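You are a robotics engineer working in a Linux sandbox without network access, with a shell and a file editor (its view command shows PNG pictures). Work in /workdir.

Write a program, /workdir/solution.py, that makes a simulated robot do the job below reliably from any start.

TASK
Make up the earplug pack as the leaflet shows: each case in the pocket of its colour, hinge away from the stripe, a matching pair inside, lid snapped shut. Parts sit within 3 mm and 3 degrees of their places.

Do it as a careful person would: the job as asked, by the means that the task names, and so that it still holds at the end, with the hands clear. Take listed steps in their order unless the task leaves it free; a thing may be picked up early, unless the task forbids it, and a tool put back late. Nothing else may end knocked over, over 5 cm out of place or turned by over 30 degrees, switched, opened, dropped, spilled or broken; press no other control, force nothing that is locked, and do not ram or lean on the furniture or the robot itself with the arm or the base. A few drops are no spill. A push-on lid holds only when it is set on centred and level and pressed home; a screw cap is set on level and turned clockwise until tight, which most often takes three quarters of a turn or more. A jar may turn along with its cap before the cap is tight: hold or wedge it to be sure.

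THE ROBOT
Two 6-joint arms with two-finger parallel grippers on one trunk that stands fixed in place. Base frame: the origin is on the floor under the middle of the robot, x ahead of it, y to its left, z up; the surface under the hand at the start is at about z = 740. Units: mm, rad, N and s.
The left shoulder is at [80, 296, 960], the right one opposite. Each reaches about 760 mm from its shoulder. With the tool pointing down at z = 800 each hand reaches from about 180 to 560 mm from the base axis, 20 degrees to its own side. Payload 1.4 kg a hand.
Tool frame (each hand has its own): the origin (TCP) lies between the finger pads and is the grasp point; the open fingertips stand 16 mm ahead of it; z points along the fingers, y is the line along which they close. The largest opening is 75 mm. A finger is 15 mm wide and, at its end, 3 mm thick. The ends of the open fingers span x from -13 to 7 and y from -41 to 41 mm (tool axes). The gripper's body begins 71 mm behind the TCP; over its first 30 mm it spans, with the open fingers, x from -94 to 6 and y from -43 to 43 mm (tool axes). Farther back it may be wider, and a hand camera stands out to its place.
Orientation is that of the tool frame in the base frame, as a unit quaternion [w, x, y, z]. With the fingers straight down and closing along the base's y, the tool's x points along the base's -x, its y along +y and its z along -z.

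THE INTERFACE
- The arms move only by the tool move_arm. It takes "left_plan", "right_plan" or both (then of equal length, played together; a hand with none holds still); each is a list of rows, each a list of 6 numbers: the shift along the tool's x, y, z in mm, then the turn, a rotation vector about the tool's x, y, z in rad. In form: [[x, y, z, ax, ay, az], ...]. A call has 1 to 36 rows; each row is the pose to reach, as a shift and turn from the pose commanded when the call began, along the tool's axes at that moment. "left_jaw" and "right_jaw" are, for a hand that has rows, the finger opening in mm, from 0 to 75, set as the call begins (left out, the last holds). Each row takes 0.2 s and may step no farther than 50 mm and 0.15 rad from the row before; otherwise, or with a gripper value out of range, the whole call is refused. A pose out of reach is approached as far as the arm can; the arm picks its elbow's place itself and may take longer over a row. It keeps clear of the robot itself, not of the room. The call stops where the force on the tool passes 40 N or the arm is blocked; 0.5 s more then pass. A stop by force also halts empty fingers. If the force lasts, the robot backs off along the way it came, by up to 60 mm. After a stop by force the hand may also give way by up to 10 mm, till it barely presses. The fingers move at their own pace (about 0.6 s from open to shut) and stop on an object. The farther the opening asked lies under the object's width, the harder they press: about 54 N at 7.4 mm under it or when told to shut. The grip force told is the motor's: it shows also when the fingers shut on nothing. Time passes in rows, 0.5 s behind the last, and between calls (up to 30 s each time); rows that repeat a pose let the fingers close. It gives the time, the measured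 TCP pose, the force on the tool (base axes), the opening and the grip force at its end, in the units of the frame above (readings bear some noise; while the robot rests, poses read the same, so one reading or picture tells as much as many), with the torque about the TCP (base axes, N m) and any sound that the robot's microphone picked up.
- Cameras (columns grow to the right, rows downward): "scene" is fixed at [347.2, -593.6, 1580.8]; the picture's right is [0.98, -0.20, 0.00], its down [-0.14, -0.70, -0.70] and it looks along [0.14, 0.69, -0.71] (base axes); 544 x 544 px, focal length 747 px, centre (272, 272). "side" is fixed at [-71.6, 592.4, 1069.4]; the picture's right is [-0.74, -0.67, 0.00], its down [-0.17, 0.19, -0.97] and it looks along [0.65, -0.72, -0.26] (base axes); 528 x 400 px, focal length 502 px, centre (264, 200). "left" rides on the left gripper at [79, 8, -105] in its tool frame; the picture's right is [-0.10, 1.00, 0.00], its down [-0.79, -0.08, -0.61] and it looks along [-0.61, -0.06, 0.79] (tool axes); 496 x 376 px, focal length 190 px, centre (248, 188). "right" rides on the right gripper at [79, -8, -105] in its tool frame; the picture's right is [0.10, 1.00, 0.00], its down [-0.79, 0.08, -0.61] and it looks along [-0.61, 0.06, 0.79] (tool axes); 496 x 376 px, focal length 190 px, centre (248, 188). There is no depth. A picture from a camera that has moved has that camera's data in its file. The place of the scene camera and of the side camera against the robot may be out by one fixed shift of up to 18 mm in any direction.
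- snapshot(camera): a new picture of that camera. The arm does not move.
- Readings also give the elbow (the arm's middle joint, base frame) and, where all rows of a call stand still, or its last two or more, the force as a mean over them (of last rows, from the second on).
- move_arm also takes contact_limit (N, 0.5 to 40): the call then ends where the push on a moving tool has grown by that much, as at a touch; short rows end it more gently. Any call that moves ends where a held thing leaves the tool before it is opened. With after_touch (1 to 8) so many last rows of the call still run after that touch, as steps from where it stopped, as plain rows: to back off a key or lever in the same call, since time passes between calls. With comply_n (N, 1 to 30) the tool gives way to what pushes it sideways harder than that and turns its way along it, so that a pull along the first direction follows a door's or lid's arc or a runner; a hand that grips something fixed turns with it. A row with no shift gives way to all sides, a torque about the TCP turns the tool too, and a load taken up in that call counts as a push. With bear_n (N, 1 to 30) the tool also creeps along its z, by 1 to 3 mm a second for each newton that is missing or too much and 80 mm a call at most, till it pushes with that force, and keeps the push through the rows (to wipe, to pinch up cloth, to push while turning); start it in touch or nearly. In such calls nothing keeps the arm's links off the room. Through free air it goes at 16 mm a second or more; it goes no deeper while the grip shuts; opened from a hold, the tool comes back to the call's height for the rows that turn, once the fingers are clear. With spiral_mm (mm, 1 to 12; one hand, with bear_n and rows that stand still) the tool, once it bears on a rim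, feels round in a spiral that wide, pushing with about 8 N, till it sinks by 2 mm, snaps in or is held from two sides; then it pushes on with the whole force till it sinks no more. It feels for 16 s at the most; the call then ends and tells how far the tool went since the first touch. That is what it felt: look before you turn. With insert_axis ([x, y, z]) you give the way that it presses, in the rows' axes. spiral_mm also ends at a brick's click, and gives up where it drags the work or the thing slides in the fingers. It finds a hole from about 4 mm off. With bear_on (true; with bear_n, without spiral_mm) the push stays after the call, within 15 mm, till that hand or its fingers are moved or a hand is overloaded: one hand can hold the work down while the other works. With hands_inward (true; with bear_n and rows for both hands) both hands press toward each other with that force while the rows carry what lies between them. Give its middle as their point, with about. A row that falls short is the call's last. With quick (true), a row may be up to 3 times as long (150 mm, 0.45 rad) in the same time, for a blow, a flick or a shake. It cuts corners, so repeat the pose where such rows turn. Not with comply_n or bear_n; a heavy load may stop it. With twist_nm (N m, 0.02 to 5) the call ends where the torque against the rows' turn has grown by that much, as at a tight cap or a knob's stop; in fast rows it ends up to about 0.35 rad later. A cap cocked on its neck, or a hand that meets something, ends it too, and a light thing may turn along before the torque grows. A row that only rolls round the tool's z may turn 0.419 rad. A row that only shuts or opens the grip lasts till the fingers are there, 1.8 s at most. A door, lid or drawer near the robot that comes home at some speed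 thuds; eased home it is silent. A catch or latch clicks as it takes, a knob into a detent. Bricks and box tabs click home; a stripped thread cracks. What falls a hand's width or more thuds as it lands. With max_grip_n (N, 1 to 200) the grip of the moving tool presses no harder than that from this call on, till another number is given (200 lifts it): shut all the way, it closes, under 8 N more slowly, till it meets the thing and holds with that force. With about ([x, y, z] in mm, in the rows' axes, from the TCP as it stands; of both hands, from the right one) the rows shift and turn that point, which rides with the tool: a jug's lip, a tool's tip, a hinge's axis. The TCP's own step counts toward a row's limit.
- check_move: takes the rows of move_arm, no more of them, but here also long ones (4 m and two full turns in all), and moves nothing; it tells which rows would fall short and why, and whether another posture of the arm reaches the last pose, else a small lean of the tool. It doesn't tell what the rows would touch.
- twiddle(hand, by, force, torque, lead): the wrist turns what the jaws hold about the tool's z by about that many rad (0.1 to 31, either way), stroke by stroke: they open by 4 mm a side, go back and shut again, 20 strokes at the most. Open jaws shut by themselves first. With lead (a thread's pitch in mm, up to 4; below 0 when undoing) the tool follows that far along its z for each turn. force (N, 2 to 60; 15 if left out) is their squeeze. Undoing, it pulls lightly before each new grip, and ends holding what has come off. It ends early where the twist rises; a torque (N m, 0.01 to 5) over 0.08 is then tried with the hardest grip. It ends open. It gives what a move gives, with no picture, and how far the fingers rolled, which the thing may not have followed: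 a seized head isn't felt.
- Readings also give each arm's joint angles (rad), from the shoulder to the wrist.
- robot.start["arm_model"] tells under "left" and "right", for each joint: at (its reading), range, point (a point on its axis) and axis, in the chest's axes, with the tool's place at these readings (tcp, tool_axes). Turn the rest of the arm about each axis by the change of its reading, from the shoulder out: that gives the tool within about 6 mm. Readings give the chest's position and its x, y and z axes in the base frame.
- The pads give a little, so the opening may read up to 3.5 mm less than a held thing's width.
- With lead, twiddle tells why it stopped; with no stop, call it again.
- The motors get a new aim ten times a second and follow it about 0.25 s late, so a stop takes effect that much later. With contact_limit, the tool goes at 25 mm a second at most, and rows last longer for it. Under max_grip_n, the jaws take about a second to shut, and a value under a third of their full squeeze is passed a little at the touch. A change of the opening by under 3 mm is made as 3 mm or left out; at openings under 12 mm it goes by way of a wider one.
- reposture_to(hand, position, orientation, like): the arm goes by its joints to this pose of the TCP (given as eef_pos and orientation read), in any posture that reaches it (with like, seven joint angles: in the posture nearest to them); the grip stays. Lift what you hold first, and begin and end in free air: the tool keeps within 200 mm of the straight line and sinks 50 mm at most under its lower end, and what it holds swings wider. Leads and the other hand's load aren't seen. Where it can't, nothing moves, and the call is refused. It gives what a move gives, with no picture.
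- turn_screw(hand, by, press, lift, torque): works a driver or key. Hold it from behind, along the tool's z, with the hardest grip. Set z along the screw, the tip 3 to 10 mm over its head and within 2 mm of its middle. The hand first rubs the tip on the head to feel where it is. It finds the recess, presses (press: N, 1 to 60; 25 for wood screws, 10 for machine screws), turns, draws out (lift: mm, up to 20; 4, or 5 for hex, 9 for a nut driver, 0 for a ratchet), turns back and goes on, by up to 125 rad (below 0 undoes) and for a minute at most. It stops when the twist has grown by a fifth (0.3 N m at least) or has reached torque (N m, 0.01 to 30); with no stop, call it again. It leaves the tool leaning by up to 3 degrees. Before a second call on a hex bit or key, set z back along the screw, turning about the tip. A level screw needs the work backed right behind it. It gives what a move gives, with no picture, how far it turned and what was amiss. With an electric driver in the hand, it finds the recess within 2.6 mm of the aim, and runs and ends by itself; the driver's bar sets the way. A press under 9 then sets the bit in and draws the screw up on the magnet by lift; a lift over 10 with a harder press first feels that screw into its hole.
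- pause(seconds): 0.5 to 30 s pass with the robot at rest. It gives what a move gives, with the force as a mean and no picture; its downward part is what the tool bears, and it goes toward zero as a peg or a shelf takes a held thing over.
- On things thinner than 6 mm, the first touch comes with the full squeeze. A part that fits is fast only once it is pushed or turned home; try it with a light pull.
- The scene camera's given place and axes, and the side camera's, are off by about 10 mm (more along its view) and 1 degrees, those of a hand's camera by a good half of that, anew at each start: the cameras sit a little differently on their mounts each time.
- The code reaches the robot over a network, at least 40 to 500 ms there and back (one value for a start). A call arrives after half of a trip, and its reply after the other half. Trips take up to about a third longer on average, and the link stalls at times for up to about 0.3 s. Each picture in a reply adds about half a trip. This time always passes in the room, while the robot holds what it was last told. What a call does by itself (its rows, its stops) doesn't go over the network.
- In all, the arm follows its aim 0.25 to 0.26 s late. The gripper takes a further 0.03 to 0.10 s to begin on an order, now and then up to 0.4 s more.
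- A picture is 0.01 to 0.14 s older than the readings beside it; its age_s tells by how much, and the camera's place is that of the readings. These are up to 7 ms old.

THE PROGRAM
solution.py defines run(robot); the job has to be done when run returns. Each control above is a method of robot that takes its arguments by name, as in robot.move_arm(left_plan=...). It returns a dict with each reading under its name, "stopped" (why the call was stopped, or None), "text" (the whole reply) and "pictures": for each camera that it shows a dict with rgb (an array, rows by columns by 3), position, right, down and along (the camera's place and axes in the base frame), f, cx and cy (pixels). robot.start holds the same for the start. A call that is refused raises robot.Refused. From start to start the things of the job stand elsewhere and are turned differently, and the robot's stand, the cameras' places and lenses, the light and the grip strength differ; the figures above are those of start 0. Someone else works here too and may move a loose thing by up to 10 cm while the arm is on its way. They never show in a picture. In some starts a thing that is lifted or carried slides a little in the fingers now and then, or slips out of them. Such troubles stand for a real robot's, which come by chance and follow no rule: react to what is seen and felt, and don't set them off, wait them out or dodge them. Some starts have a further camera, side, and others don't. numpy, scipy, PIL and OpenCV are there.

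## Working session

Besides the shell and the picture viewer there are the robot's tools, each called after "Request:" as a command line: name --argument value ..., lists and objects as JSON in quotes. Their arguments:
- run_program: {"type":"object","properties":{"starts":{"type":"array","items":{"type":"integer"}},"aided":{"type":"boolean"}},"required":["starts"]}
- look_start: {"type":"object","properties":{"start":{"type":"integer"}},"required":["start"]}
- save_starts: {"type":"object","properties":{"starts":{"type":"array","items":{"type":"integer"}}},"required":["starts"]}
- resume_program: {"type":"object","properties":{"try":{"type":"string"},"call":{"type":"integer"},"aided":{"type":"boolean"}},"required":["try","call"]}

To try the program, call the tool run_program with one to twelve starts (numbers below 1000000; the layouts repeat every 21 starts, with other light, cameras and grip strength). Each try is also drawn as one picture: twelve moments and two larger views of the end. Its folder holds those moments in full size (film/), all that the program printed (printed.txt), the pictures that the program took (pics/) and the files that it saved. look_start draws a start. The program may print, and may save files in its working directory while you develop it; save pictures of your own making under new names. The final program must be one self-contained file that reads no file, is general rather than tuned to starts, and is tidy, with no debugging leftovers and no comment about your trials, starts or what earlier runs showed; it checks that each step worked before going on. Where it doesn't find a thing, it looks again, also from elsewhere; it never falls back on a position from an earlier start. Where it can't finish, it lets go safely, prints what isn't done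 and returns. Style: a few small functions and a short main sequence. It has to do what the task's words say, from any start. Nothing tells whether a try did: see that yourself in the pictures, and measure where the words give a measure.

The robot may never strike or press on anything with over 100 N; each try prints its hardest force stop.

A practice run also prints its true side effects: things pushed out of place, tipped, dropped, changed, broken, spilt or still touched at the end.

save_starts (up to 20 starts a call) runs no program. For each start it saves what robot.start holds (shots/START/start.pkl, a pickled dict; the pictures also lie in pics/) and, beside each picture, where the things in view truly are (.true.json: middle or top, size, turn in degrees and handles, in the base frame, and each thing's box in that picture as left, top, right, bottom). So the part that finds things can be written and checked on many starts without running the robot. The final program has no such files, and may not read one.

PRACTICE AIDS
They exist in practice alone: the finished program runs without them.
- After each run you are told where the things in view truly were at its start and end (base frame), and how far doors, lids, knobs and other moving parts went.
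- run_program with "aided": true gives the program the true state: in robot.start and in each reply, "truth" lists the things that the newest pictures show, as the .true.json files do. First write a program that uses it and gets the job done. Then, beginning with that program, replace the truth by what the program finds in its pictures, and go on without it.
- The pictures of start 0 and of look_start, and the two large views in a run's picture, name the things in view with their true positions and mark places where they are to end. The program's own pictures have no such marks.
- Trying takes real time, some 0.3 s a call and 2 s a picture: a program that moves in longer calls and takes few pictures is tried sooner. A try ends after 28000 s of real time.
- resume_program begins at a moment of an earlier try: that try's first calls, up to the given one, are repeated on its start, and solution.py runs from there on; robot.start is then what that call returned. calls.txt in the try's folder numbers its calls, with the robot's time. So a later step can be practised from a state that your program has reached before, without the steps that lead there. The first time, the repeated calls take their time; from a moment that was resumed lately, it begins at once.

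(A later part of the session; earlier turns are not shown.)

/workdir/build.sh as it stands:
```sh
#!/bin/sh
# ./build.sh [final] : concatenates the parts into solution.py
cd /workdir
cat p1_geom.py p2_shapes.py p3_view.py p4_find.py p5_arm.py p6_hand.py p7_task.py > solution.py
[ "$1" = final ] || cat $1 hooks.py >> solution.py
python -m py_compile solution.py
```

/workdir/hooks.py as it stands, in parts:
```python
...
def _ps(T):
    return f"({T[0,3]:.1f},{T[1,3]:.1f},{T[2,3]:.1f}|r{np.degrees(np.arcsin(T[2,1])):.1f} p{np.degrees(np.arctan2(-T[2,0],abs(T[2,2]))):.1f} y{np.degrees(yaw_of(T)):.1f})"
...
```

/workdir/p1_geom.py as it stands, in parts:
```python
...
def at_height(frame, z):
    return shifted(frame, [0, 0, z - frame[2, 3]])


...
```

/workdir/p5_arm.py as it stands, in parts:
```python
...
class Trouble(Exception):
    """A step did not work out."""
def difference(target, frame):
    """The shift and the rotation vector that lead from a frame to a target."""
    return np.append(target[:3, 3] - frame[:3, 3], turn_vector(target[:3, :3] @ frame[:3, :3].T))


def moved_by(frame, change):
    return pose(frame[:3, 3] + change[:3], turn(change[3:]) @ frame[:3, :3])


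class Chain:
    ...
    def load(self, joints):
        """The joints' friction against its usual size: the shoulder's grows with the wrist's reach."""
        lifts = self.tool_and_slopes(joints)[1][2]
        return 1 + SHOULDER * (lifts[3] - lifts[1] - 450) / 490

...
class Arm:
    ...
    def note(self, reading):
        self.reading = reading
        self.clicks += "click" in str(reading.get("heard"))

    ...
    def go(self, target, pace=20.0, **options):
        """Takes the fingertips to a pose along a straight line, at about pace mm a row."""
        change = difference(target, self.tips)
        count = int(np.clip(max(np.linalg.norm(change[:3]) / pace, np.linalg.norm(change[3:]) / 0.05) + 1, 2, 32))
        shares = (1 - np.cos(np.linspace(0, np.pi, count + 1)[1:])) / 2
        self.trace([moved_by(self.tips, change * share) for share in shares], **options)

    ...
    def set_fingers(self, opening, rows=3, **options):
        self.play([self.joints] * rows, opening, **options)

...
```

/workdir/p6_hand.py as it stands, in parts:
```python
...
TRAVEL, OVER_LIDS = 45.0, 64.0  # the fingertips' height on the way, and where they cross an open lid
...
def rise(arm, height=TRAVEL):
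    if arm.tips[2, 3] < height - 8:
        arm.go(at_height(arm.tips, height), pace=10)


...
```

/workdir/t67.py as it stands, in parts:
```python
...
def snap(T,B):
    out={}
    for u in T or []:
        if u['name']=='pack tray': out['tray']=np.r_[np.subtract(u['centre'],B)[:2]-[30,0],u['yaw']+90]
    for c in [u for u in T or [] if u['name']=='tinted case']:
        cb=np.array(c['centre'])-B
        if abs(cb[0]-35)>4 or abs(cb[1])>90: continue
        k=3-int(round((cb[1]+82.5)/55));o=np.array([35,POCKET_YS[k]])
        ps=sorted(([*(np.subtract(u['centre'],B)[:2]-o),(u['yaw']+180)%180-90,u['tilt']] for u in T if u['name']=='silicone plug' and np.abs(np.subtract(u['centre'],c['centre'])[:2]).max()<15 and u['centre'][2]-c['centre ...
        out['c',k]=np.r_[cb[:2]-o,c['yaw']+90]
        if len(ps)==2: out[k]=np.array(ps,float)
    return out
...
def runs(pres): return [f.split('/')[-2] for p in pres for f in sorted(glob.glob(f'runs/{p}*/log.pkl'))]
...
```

```bash
cd /workdir && mkdir -p old/v8 && cp p1_geom.py p2_shapes.py p3_view.py p4_find.py p5_arm.py p6_hand.py p7_task.py hooks.py solution.py old/v8/ && cat > t71.py <<'E'
from t67 import *
from collections import defaultdict
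rows=[]
for run in runs(sys.argv[1:]):
    L=load(run);B=[np.array(u['centre']) for d in L for u in d.get('truth') or [] if u['name']=='earplug board'][0]
    P=[d for d in L if 'peek' in d and 'name' in d];rep=defaultdict(int)
    for i,(a,b) in enumerate(zip(P,P[1:])):
        k=a['k']
        if a['peek']=='end' or b['k']!=k: continue
        sa,sb=snap(a['truth'],B),snap(b['truth'],B)
        if k not in sa or k not in sb: continue
        fw=a['peek']=='before';r=rep[k];rep[k]+=not fw
        for j in range(2):
            rows.append([fw,r,k,j,sa[k][0,1]-sa[k][1,1],sa[k][j,3]>20,abs(sb[k][j,3]-sa[k][j,3])>15,sb[k][j,2]-sa[k][j,2],*(sb['c',k]-sa['c',k])[:2],*sa['c',k][:2],sa[k][j,1]-sa['c',k][1],sb[k][j,1]-sa[k][j,1]-(sb['c',k]-sa['c',k])[1],sa[k][j,2]])
A=np.array(rows,float)
def st(t,m):
    X=A[m];ok=X[:,6]==0
    print('%-28s n %3d rolls %2d (%.0f%%) dyaw %.2f±%.2f'%(t,len(X),X[:,6].sum(),100*X[:,6].mean(),X[ok,7].mean(),X[ok,7].std()))
for fw in (1,0):
    F=A[:,0]==fw;print('forward' if fw else 'back')
    for r in range(6): st(f' rep {r}',F&(A[:,1]==r))
    for k in range(4): st(f' k {k}',F&(A[:,2]==k))
    for j in range(2): st(f' j {j}',F&(A[:,3]==j))
    for lo,hi in ((0,11.5),(11.5,12.5),(12.5,14.5),(14.5,17),(17,30)): st(f' gap {lo}-{hi}',F&(A[:,4]>lo)&(A[:,4]<hi))
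    for v in (0,1): st(f' rolled before {v}',F&(A[:,5]==v))
    for v in (-2,-1,0,1,2):
        if (F&(A[:,9]==v)).any(): st(f' case dy {v}',F&(A[:,9]==v))
    for v in (-2,-1,0,1,2):
        if (F&(A[:,8]==v)).any(): st(f' case dx {v}',F&(A[:,8]==v))
    for lo,hi in ((0,6),(6,8),(8,12)): st(f' |y| {lo}-{hi}',F&(np.abs(A[:,12])>=lo)&(np.abs(A[:,12])<hi))
E
python t71.py 047
```

```text
forward
 rep 0                       n  80 rolls  4 (5%) dyaw 0.57±0.82
 rep 1                       n  80 rolls  4 (5%) dyaw 0.26±0.73
 rep 2                       n  80 rolls  0 (0%) dyaw 0.21±0.82
 rep 3                       n  80 rolls  3 (4%) dyaw 0.31±0.93
 rep 4                       n  80 rolls  1 (1%) dyaw 0.10±0.85
 rep 5                       n  80 rolls  2 (2%) dyaw 0.08±0.90
 k 0                         n 120 rolls  3 (2%) dyaw 0.07±0.89
 k 1                         n 120 rolls  8 (7%) dyaw 0.35±0.82
 k 2                         n 120 rolls  1 (1%) dyaw 0.33±0.94
 k 3                         n 120 rolls  2 (2%) dyaw 0.27±0.74
 j 0                         n 240 rolls  6 (2%) dyaw 0.24±0.90
 j 1                         n 240 rolls  8 (3%) dyaw 0.26±0.81
 gap 0-11.5                  n  38 rolls  2 (5%) dyaw 0.39±0.98
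 gap 11.5-12.5               n 176 rolls  2 (1%) dyaw 0.29±0.82
 gap 12.5-14.5               n 142 rolls  5 (4%) dyaw 0.23±0.94
 gap 14.5-17                 n 112 rolls  4 (4%) dyaw 0.19±0.80
 gap 17-30                   n   2 rolls  1 (50%) dyaw 0.00±0.00
 rolled before 0             n 379 rolls 10 (3%) dyaw 0.37±0.85
 rolled before 1             n 101 rolls  4 (4%) dyaw -0.21±0.73
 case dy -1                  n  64 rolls  3 (5%) dyaw 0.26±0.94
 case dy 0                   n 344 rolls  4 (1%) dyaw 0.29±0.79
 case dy 1                   n  72 rolls  7 (10%) dyaw 0.05±1.09
 case dx -2                  n  14 rolls  2 (14%) dyaw 0.75±0.92
 case dx -1                  n  38 rolls  1 (3%) dyaw 0.54±0.86
 case dx 0                   n 426 rolls 11 (3%) dyaw 0.21±0.85
 case dx 1                   n   2 rolls  0 (0%) dyaw 0.00±1.00
 |y| 0-6                     n 106 rolls  4 (4%) dyaw 0.16±0.88
 |y| 6-8                     n 266 rolls  6 (2%) dyaw 0.44±0.85
 |y| 8-12                    n 108 rolls  4 (4%) dyaw -0.12±0.71
back
 rep 0                       n  80 rolls  3 (4%) dyaw 0.27±0.73
 rep 1                       n  80 rolls  2 (2%) dyaw 0.14±0.67
 rep 2                       n  80 rolls  1 (1%) dyaw 0.16±0.60
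 rep 3                       n  80 rolls  0 (0%) dyaw 0.06±0.68
 rep 4                       n  80 rolls  0 (0%) dyaw 0.16±0.68
 rep 5                       n  80 rolls  0 (0%) dyaw 0.11±0.50
 k 0                         n 120 rolls  3 (2%) dyaw 0.25±0.63
 k 1                         n 120 rolls  2 (2%) dyaw 0.15±0.59
 k 2                         n 120 rolls  1 (1%) dyaw 0.13±0.65
 k 3                         n 120 rolls  0 (0%) dyaw 0.07±0.72
 j 0                         n 240 rolls  3 (1%) dyaw 0.16±0.67
 j 1                         n 240 rolls  3 (1%) dyaw 0.14±0.63
 gap 0-11.5                  n  30 rolls  0 (0%) dyaw -0.03±0.60
 gap 11.5-12.5               n 154 rolls  4 (3%) dyaw 0.25±0.78
 gap 12.5-14.5               n 186 rolls  1 (1%) dyaw 0.15±0.60
 gap 14.5-17                 n  94 rolls  1 (1%) dyaw 0.06±0.50
 gap 17-30                   n   4 rolls  0 (0%) dyaw 0.25±0.43
 rolled before 0             n 374 rolls  5 (1%) dyaw 0.20±0.70
 rolled before 1             n 106 rolls  1 (1%) dyaw -0.01±0.40
 case dy -1                  n  30 rolls  0 (0%) dyaw 0.30±0.74
 case dy 0                   n 418 rolls  5 (1%) dyaw 0.15±0.66
 case dy 1                   n  32 rolls  1 (3%) dyaw 0.10±0.47
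 case dx -1                  n   2 rolls  0 (0%) dyaw 1.00±0.00
 case dx 0                   n 474 rolls  6 (1%) dyaw 0.15±0.65
 case dx 1                   n   2 rolls  0 (0%) dyaw 0.00±0.00
 case dx 2                   n   2 rolls  0 (0%) dyaw 0.00±0.00
 |y| 0-6                     n 106 rolls  3 (3%) dyaw 0.15±0.67
 |y| 6-8                     n 256 rolls  2 (1%) dyaw 0.20±0.71
 |y| 8-12                    n 118 rolls  1 (1%) dyaw 0.04±0.44
```

View /workdir/runs/048_start2007/film.png

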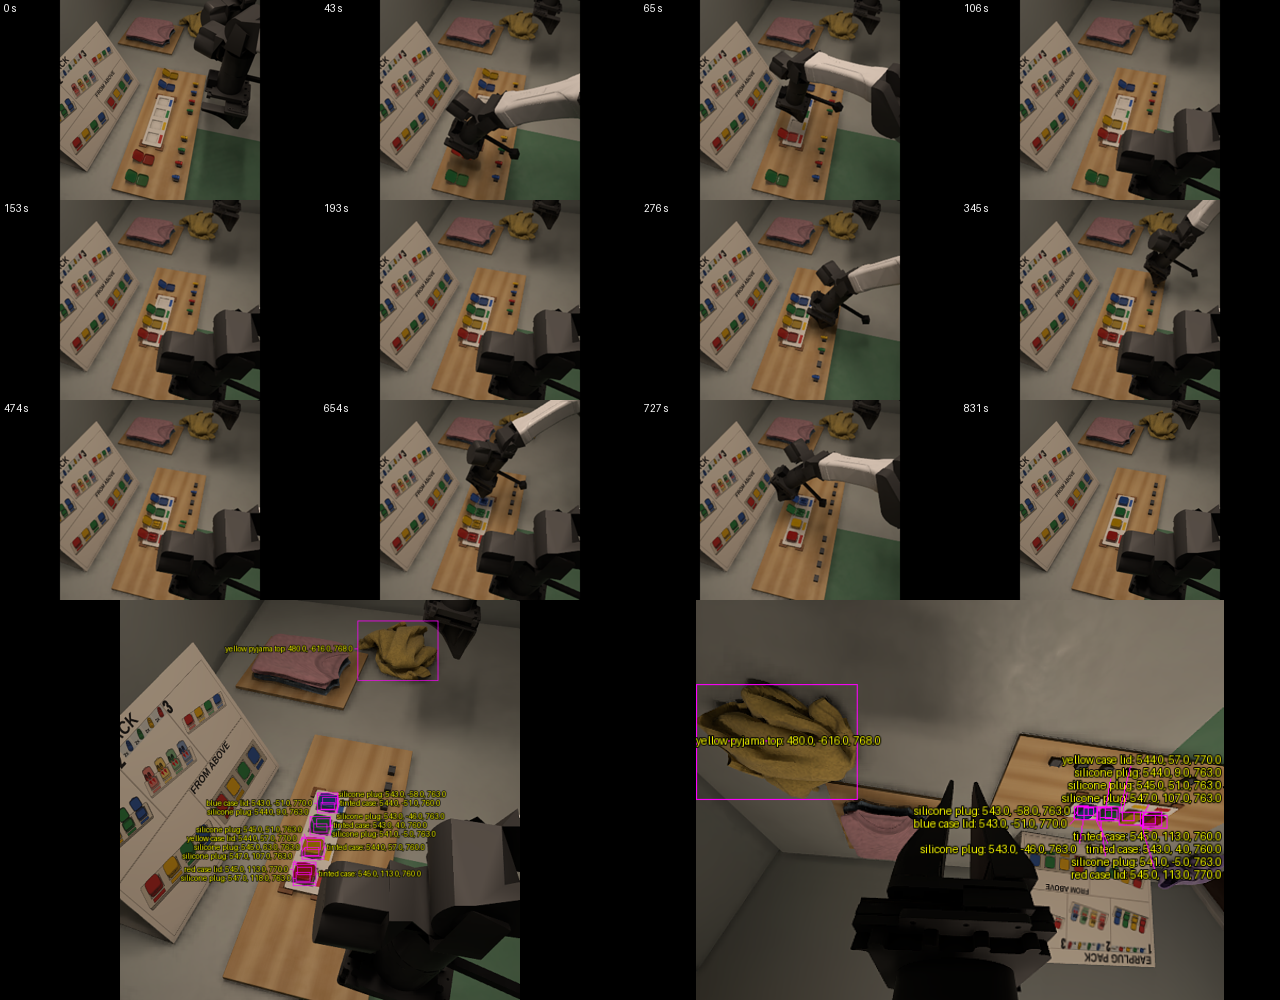

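```bash
cd /workdir && grep -n "TROUBLE" -B16 -A30 runs/047_start1073/log.txt | cut -c1-200 | head -90; grep -l "pair isn't where" runs/04[56]*/log.txt
```

```text
571- 380 look (-57.9,-8.5,6.7|r0.1 p28.0 y0.0) jump[ 0.4 -0.3  0.9] sh 0.83 chi 0.9 tray[0.6 0.1] c1.2
572-       blue plug (-54.9,-8.4,7.1|r0.1 p0.2 y0.0) d[0.  0.  0.3] lid 147 sh 0.92 ov 0.44 TRUE [-55.  -8.   7.] t0 y-1
573- 381 l 5r (-58.4,-8.8,6.3|r0.2 p28.0 y-0.0) dq[0 3 0 0 0 0] miss[-2  2  0  0 -2  0] w10.5 F[1 0 0] 
574- 382 look (-58.5,-8.1,5.4|r0.2 p27.8 y0.0) jump[-0.1  0.7 -0.9] sh 0.81 chi 1.1 tray[0.6 0. ] c1.4
575-       blue plug (-55.4,-8.1,5.7|r0.2 p0.3 y0.0) d[0.  0.  0.3] lid 147 sh 0.92 ov 0.38 TRUE [-56.  -8.   6.] t0 y-1
576-LET_GO left blue plug (-55.0,-9.3,5.5|r0.0 p-0.0 y-0.0)
577- 383 l 3r (-58.5,-8.1,5.4|r0.2 p27.8 y0.0) dq[0 0 0 0 0 0] miss[0 0 0 0 0 0] w14.4 F[-1  0  0] 
578- 384 l 7r (-55.7,-9.4,11.9|r-0.3 p28.5 y0.1) dq[  0 -18   0   0   0   0] miss[ 2 -3  0  0  2  0] w14.4 F[0 1 0] 
579- 385 l 8r (-55.1,-9.0,45.2|r-0.2 p28.4 y0.2) dq[ -1 -69 -34 104   0  -1] miss[ 1 -2  6 -5  0  0] w14.4 F[ 4 -2  0] 
580- 386 look (-55.7,-9.7,45.2|r-0.1 p28.5 y0.0) jump[-0.6 -0.7 -0. ] sh 0.89 chi 1.0 tray[ 0.7 -0. ] c1.3
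581-       blue plug (-55.3,-8.0,5.5|r-0.0 p0.0 y-0.7) d[-0.3  1.3 -0. ] lid 147 sh 0.97 ov 0.61 TRUE [-56.  -8.   6.] t0 y-1
582-PICK left blue pair
583- 387 l 6r (-59.8,2.0,44.5|r0.1 p32.6 y-0.1) dq[   2  -66  143 -147   42  -18] miss[ 2  0  1 -7  5  3] w39.3 F[ 2 -1  0] 
584- 388 look (-59.1,1.5,45.4|r-0.1 p32.7 y-0.1) jump[ 0.7 -0.5  1. ] sh 0.84 chi 1.1 tray[0.5 0. ] c1.3
585-       blue pair (-55.4,0.9,5.5|r0.0 p0.0 y-1.7) d[ 0.3 -0.1 -0. ] lid 147 sh 0.50 ov 0.25 TRUE [-56.  -8.   6.] t0 y-1 [-54.  39.   6.] t135 y167
586-       spot blue pair (-54.7,30.2,5.5|r-0.0 p0.0 y-12.6) 0.45 
587:TROUBLE in pick the blue pair isn't where it was
588-FILL_CASE blue
589-SEAT_CASE blue
590- 389 l 11r (50.9,-82.2,56.4|r-0.2 p35.1 y0.2) dq[  30  493 -922  402   36   18] miss[ 2  3  0  1  1 -3] w15.3 F[-2  2  0] 
591- 390 look (50.7,-80.9,55.0|r-0.1 p34.9 y0.3) jump[-0.3  1.3 -1.4] sh 0.97 chi 1.0 tray[0.5 0. ] c1.4
592-       blue case (34.8,-83.6,3.5|r0.0 p0.0 y-0.5) d[-0.3 -1.  -0. ] lid 147 sh 0.84 ov 0.84 TRUE [ 34.  -83.    3.8] t0 y-1
593-  PLUGS []
594-PAIR_UP blue pair
595-SEARCH blue plug
596- 391 l 13r (-79.0,-87.4,55.7|r0.4 p11.4 y0.1) dq[  74  -88   86  358 -202  142] miss[  1   4  -5 -11   1  -1] w15.3 F[-2  2 -1] 
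597- 392 look (-78.5,-87.9,56.0|r0.4 p11.6 y0.1) jump[ 0.6 -0.6  0.3] sh 0.94 chi 1.2 tray[ 0.3 -0. ] c0.4
598-       spot blue plug (-55.5,-7.8,5.5|r-0.0 p0.0 y0.7) 0.88 
599-PICK left blue plug
600- 393 l 10r (-57.4,-7.3,45.2|r-0.2 p28.0 y0.6) dq[-100 -337  694 -617  132 -132] miss[4 0 0 3 4 3] w21.3 F[ 3 -1 -1] 
601- 394 look (-57.6,-7.7,45.8|r-0.4 p28.0 y0.6) jump[-0.2 -0.5  0.6] sh 0.90 chi 0.9 tray[0.1 0.1] c1.3
602-       blue plug (-55.4,-7.9,5.5|r-0.0 p0.0 y-0.8) d[ 0.1 -0.1 -0. ] lid 147 sh 0.97 ov 0.62 TRUE [-56.  -8.   6.] t0 y-1
603- 395 l 10r (-57.5,-9.0,6.6|r-0.3 p28.3 y-0.9) dq[   3   83   45 -130   -4  -23] miss[ 0  3 -3  9  2  1] w21.3 F[-1  0  0] 
604- 396 look (-57.3,-9.1,6.5|r-0.2 p28.3 y-1.0) jump[ 0.2 -0.  -0.1] sh 0.85 chi 0.6 tray[0.3 0.1] c0.9
605- 397 l 6r (-58.5,-8.9,5.8|r-1.2 p27.5 y-0.7) dq[ -9   0   0  10 -22   3] miss[-1  0  0  5 -1 -4] w21.3 F[-1  0 -1] 
606- 398 look (-58.7,-8.6,5.7|r-1.1 p27.4 y-0.7) jump[-0.2  0.3 -0.2] sh 0.81 chi 0.8 tray[0.5 0. ] c0.9
607- 399 l 6r (-59.4,-8.2,5.5|r-0.8 p27.3 y-1.3) dq[  0   0   0   0   0 -10] miss[-1  0  0 -2  0  1] w21.3 F[-1  1  0] 
608- 400 look (-58.8,-8.1,5.7|r-0.9 p27.4 y-1.2) jump[0.6 0.1 0.2] sh 0.84 chi 0.8 tray[ 0.5 -0. ] c0.7
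609- 401 l 6r (-58.8,-8.1,5.7|r-0.9 p27.4 y-1.2) dq[0 0 0 0 0 0] miss[0 0 0 0 0 0] w10.5 F[0 0 1] 
610-PUT left blue plug
611- 402 l 8r (-57.9,-8.6,45.5|r-0.9 p27.5 y-1.3) dq[ -1 -84 -39 123   0  -1] miss[ 0 -1  3  1  1  2] w10.5 F[ 3 -2  0] 
612- 403 l 6r (-53.2,6.8,44.4|r-0.5 p28.6 y0.2) dq[-28 -22  46 -39  10 -11] miss[ 0 -4  4  0 -4 -2] w10.5 F[ 2 -2  0] 
613- 404 look (-53.8,6.3,44.6|r-0.5 p28.7 y0.1) jump[-0.6 -0.6  0.2] sh 0.89 chi 0.8 tray[ 0.6 -0. ] c1.3
614-       blue plug (-50.4,6.3,44.9|r-0.5 p-1.2 y0.1) d[-0.   0.   0.3] lid 147 sh 0.96 ov 0.53 TRUE [-51.   6.  45.] t1 y0
615- 405 l 8r (-56.7,7.2,13.9|r-0.5 p28.2 y-0.1) dq[ -1  60  34 -91  -4  -2] miss[-1 -1 -4  1  2  0] w10.5 F[-2  1  0] 
616- 406 look (-56.6,7.3,14.0|r-0.6 p28.2 y-0.1) jump[0.1 0.1 0.1] sh 0.85 chi 0.6 tray[0.5 0. ] c1.1
617-       blue plug (-53.3,7.4,14.3|r-0.6 p-0.5 y-0.1) d[0.  0.  0.3] lid 147 sh 0.91 ov 0.51 TRUE [-54.   8.  14.] t1 y0
runs/046_start1065/log.txt
```

```bash
cd /workdir && sed -n 535,572p runs/047_start1073/log.txt | cut -c1-170; python - <<'E'
from t67 import *
for run,a,b in (('047_start1073',360,390),):
    L=load(run);B=[np.array(u['centre']) for d in L for u in d.get('truth') or [] if u['name']=='earplug board'][0]
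    for d in L:
        if 'look' in d and a<=d['look']<=b: print(d['look'],d['tips'][:3,3].round(1),[(list(np.subtract(u['centre'],B).astype(int).tolist()),u['tilt'],u['yaw']+90) for u in d['truth'] if u['name']=='silicone plug' and abs(u['centre'][0]-B[0]+55)<12 and abs(u['centre'][1]-B[1])<50])
E
grep -n "TROUBLE" -B6 runs/046_start1065/log.txt | cut -c1-200 | head -30
```

```text
 355 l 6r (-74.7,204.5,13.2|r-0.3 p27.5 y-0.6) dq[ 0  5  0  0 -8  0] miss[ 2 -2  0  0  1  0] w21.0 F[-2 -1 -2] 
 356 look (-74.5,203.8,13.7|r-0.3 p27.6 y-0.7) jump[ 0.3 -0.7  0.5] sh 0.83 chi 1.5 tray[ 0.3 -0.1] c1.0
 357 l 6r (-74.5,203.8,13.7|r-0.3 p27.6 y-0.7) dq[0 0 0 0 0 0] miss[0 0 0 0 0 0] w10.5 F[-1  0  0] 
PUT left blue plug
 358 l 8r (-74.1,203.7,44.6|r-0.3 p27.5 y-0.7) dq[  0 -87 -34 122   0   0] miss[ 0 -3  4 -2  0  0] w10.5 F[ 2 -1  0] 
 359 l 14r (-53.7,7.2,46.0|r-0.7 p28.7 y-0.2) dq[ 490  229 -375  176  220  456] miss[ 1  2  0 -2  2  4] w10.5 F[2 0 1] 
 360 look (-53.4,8.7,46.2|r-0.7 p28.8 y0.1) jump[0.3 1.5 0.3] sh 0.88 chi 1.7 tray[ 0.4 -0.2] c1.0
       blue plug (-50.4,8.7,47.2|r-0.7 p-1.2 y0.1) d[0.  0.  0.1] lid 147 sh 0.96 ov 0.53 TRUE [-51.   9.  47.] t1 y1
 361 l 8r (-55.4,7.7,13.9|r-0.5 p28.4 y-0.2) dq[  5  71  26 -90   1   3] miss[ 0  1 -5  4  1  3] w10.5 F[-3  2  0] 
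 362 look (-55.7,7.8,13.4|r-0.5 p28.3 y-0.2) jump[-0.3  0.1 -0.5] sh 0.86 chi 1.0 tray[ 0.4 -0.1] c0.9
       blue plug (-52.7,7.8,14.7|r-0.5 p-0.4 y-0.2) d[0.  0.  0.4] lid 147 sh 0.88 ov 0.49 TRUE [-53.   8.  15.] t1 y0
 363 l 8r (-59.1,10.4,4.4|r0.1 p27.3 y-0.1) dq[ 0 21  0  0  0  0] miss[1 0 0 0 0 0] w10.5 F[0 0 1] 
 364 look (-59.1,9.9,4.5|r0.1 p27.3 y-0.2) jump[-0.  -0.5  0.2] sh 0.84 chi 0.4 tray[ 0.5 -0.1] c1.3
       blue plug (-56.1,10.0,5.6|r0.1 p0.5 y-0.2) d[0.  0.1 0.3] lid 147 sh 0.88 ov 0.39 TRUE [-57.  10.   6.] t0 y0
LET_GO left blue plug (-55.0,9.3,5.5|r0.0 p-0.0 y-0.0)
 365 l 3r (-59.1,9.9,4.5|r0.1 p27.3 y-0.2) dq[0 0 0 0 0 0] miss[0 0 0 0 0 0] w13.5 F[0 0 0] 
 366 l 7r (-55.9,7.8,12.7|r-0.5 p28.3 y-0.1) dq[  0 -19   0   0   0   0] miss[ 0  0  0  0  0 -2] w13.5 F[ 1  0 -1] 
 367 l 8r (-55.7,8.5,44.8|r-0.5 p28.4 y-0.1) dq[ -1 -70 -33 103   0  -1] miss[ 1  2 -5  6  0  1] w13.5 F[ 0  0 -1] 
 368 look (-56.1,8.2,44.9|r-0.5 p28.4 y-0.1) jump[-0.4 -0.3  0.1] sh 0.89 chi 0.6 tray[ 0.6 -0. ] c1.2
       blue plug (-56.2,10.1,5.5|r-0.0 p0.0 y0.4) d[-1.2  0.8 -0. ] lid 147 sh 1.00 ov 0.65 TRUE [-57.  10.   6.] t0 y0
PICK left blue plug
 369 l 13r (-76.5,-154.9,43.3|r0.2 p27.8 y1.7) dq[ 307  375 -697  430  128  331] miss[  0   3 -11   4   2   3] w20.7 F[ 0 -1  0] 
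 370 look (-76.6,-154.3,42.2|r0.3 p27.6 y1.7) jump[-0.1  0.6 -1.2] sh 0.89 chi 1.1 tray[0.4 0. ] c1.2
       blue plug (-71.5,-156.0,14.5|r-0.0 p0.0 y0.8) d[0.6 0.2 0. ] lid 147 sh 0.97 ov 0.71 TRUE [ -72. -156.   15.] t0 y0
 371 l 8r (-75.1,-155.3,13.6|r0.2 p27.9 y0.9) dq[  0  39  42 -94  -3 -16] miss[ 0 -3  3 -5 -1 -2] w20.7 F[ 1 -2 -1] 
 372 look (-74.6,-155.8,14.4|r0.1 p28.0 y1.0) jump[ 0.5 -0.5  0.8] sh 0.79 chi 0.6 tray[0.5 0.1] c1.0
 373 l 6r (-74.3,-155.7,15.2|r0.1 p28.1 y1.1) dq[0 0 0 0 0 0] miss[ 0  2 -1  0 -2 -2] w10.5 F[ 2 -3  0] 
PUT left blue plug
 374 l 7r (-73.8,-155.8,49.7|r-0.3 p28.3 y1.1) dq[ -1 -42 -43  85   0  -1] miss[ 1 12 -5  1  2  1] w10.5 F[ 4 -4  1] 
 375 l 12r (-52.7,-10.9,45.1|r-0.7 p29.2 y0.2) dq[-264 -326  630 -401 -103 -277] miss[ 3 -1  2  1 -2 -1] w10.5 F[ 1 -1 -1] 
 376 look (-54.0,-11.1,44.2|r-0.6 p29.0 y0.1) jump[-1.4 -0.2 -0.9] sh 0.90 chi 1.6 tray[0.5 0.1] c1.0
       blue plug (-51.0,-11.1,44.7|r-0.6 p-1.0 y0.1) d[0.  0.  0.3] lid 147 sh 0.83 ov 0.51 TRUE [-51. -11.  45.] t1 y-1
 377 l 8r (-56.0,-10.6,13.3|r-0.4 p28.7 y0.0) dq[  2  60  32 -90   0   0] miss[ 0 -3 -1 -1  0  0] w10.5 F[0 0 0] 
 378 look (-55.3,-10.3,13.6|r-0.4 p28.7 y0.0) jump[0.7 0.3 0.3] sh 0.84 chi 0.5 tray[0.4 0.1] c1.3
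       blue plug (-52.3,-10.2,14.1|r-0.4 p-0.5 y0.0) d[0.  0.1 0.3] lid 147 sh 0.96 ov 0.55 TRUE [-53. -10.  14.] t1 y-1
 379 l 7r (-58.3,-8.2,5.7|r0.2 p27.9 y0.0) dq[ 0 19  0  0  0  0] miss[0 1 0 0 0 0] w10.5 F[ 1 -1  0] 
 380 look (-57.9,-8.5,6.7|r0.1 p28.0 y0.0) jump[ 0.4 -0.3  0.9] sh 0.83 chi 0.9 tray[0.6 0.1] c1.2
       blue plug (-54.9,-8.4,7.1|r0.1 p0.2 y0.0) d[0.  0.  0.3] lid 147 sh 0.92 ov 0.44 TRUE [-55.  -8.   7.] t0 y-1
360 [-53.4   8.7  46.2] [([-51, 9, 47], 1, 1.0)]
362 [-55.7   7.8  13.4] [([-53, 8, 15], 1, 0.0)]
364 [-59.1   9.9   4.5] [([-57, 10, 6], 0, 0.0)]
368 [-56.1   8.2  44.9] [([-57, 10, 6], 0, 0.0)]
370 [ -76.6 -154.3   42.2] [([-57, 10, 6], 0, 0.0)]
372 [ -74.6 -155.8   14.4] [([-57, 10, 6], 0, 0.0)]
376 [-54.  -11.1  44.2] [([-51, -11, 45], 1, -1.0), ([-57, 10, 6], 0, 0.0)]
378 [-55.3 -10.3  13.6] [([-53, -10, 14], 1, -1.0), ([-57, 10, 6], 0, 0.0)]
380 [-57.9  -8.5   6.7] [([-55, -8, 7], 0, -1.0), ([-57, 10, 6], 0, 0.0)]
382 [-58.5  -8.1   5.4] [([-56, -8, 6], 0, -1.0), ([-57, 10, 6], 0, 0.0)]
386 [-55.7  -9.7  45.2] [([-56, -8, 6], 0, -1.0), ([-54, 39, 6], 135, 167.0)]
388 [-59.1   1.5  45.4] [([-56, -8, 6], 0, -1.0), ([-54, 39, 6], 135, 167.0)]
390 [ 50.7 -80.9  55. ] [([-56, -8, 6], 0, -1.0), ([-54, 39, 6], 135, 167.0)]
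486-       green plug (-55.8,-8.3,5.5|r0.0 p0.0 y-0.5) d[-0.8  1.  -0. ] lid 147 sh 1.00 ov 0.64 TRUE [-57.  -8.   6.] t0 y-1
487-PICK left green pair
488- 316 l 6r (-59.7,1.4,44.8|r0.0 p27.7 y0.2) dq[-19 -11  16  10 -15 -18] miss[ 2  1 -1 -6  2 -2] w38.7 F[-2  0  0] 
489- 317 look (-59.8,1.5,45.0|r-0.0 p27.7 y0.2) jump[-0.1  0.1  0.2] sh 0.88 chi 0.6 tray[ 0.3 -0.2] c0.5
490-       green pair (-55.3,0.3,5.5|r0.0 p0.0 y-1.8) d[ 0.2  0.  -0. ] lid 147 sh 0.50 ov 0.26 TRUE [-57.  -8.   6.] t0 y-1 [-52.  25.   6.] t45 y-13
491-       spot green pair (-53.2,16.6,5.5|r-0.0 p0.0 y-11.4) 0.45 
492:TROUBLE in pick the green pair isn't where it was
```

```bash
cd /workdir
cat > e26.py <<'E'
# forced drops on the way
_put0, _S = put, {}
def put(arm, thing, grip, goal):
    if not _S:
        st = arm.robot.start; rng = _S["rng"] = np.random.default_rng(int(abs(st["left_eef_pos"][0] * 1000 + st["right_eef_pos"][1] * 10)))
        _S["left"] = {"case": [rng.integers(4)] if rng.random() < 0.5 else [], "plug": [rng.integers(8)], "pair": [rng.integers(4)]}; _S["n"] = {"case": -1, "plug": -1, "pair": -1}
    _S["n"][thing.kind] += 1
    if _S["n"][thing.kind] in _S["left"][thing.kind]:
        share = _S["rng"].choice([0, 0.3, 0.6, 0.85, 1.0]); rise(arm)
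        arm.go(moved_by(arm.tips, difference(at_height(goal() @ grip.pose, TRAVEL), arm.tips) * share))
        note("TROUBLE in FORCED DROP", thing, share, _ps(arm.tips))
        arm.set_fingers(arm.opening + 8); arm.set_fingers(0, rows=6)
        raise Trouble("held thing left the tool")
    _put0(arm, thing, grip, goal)
E
./build.sh e26.py
```

```text
(no output)
```

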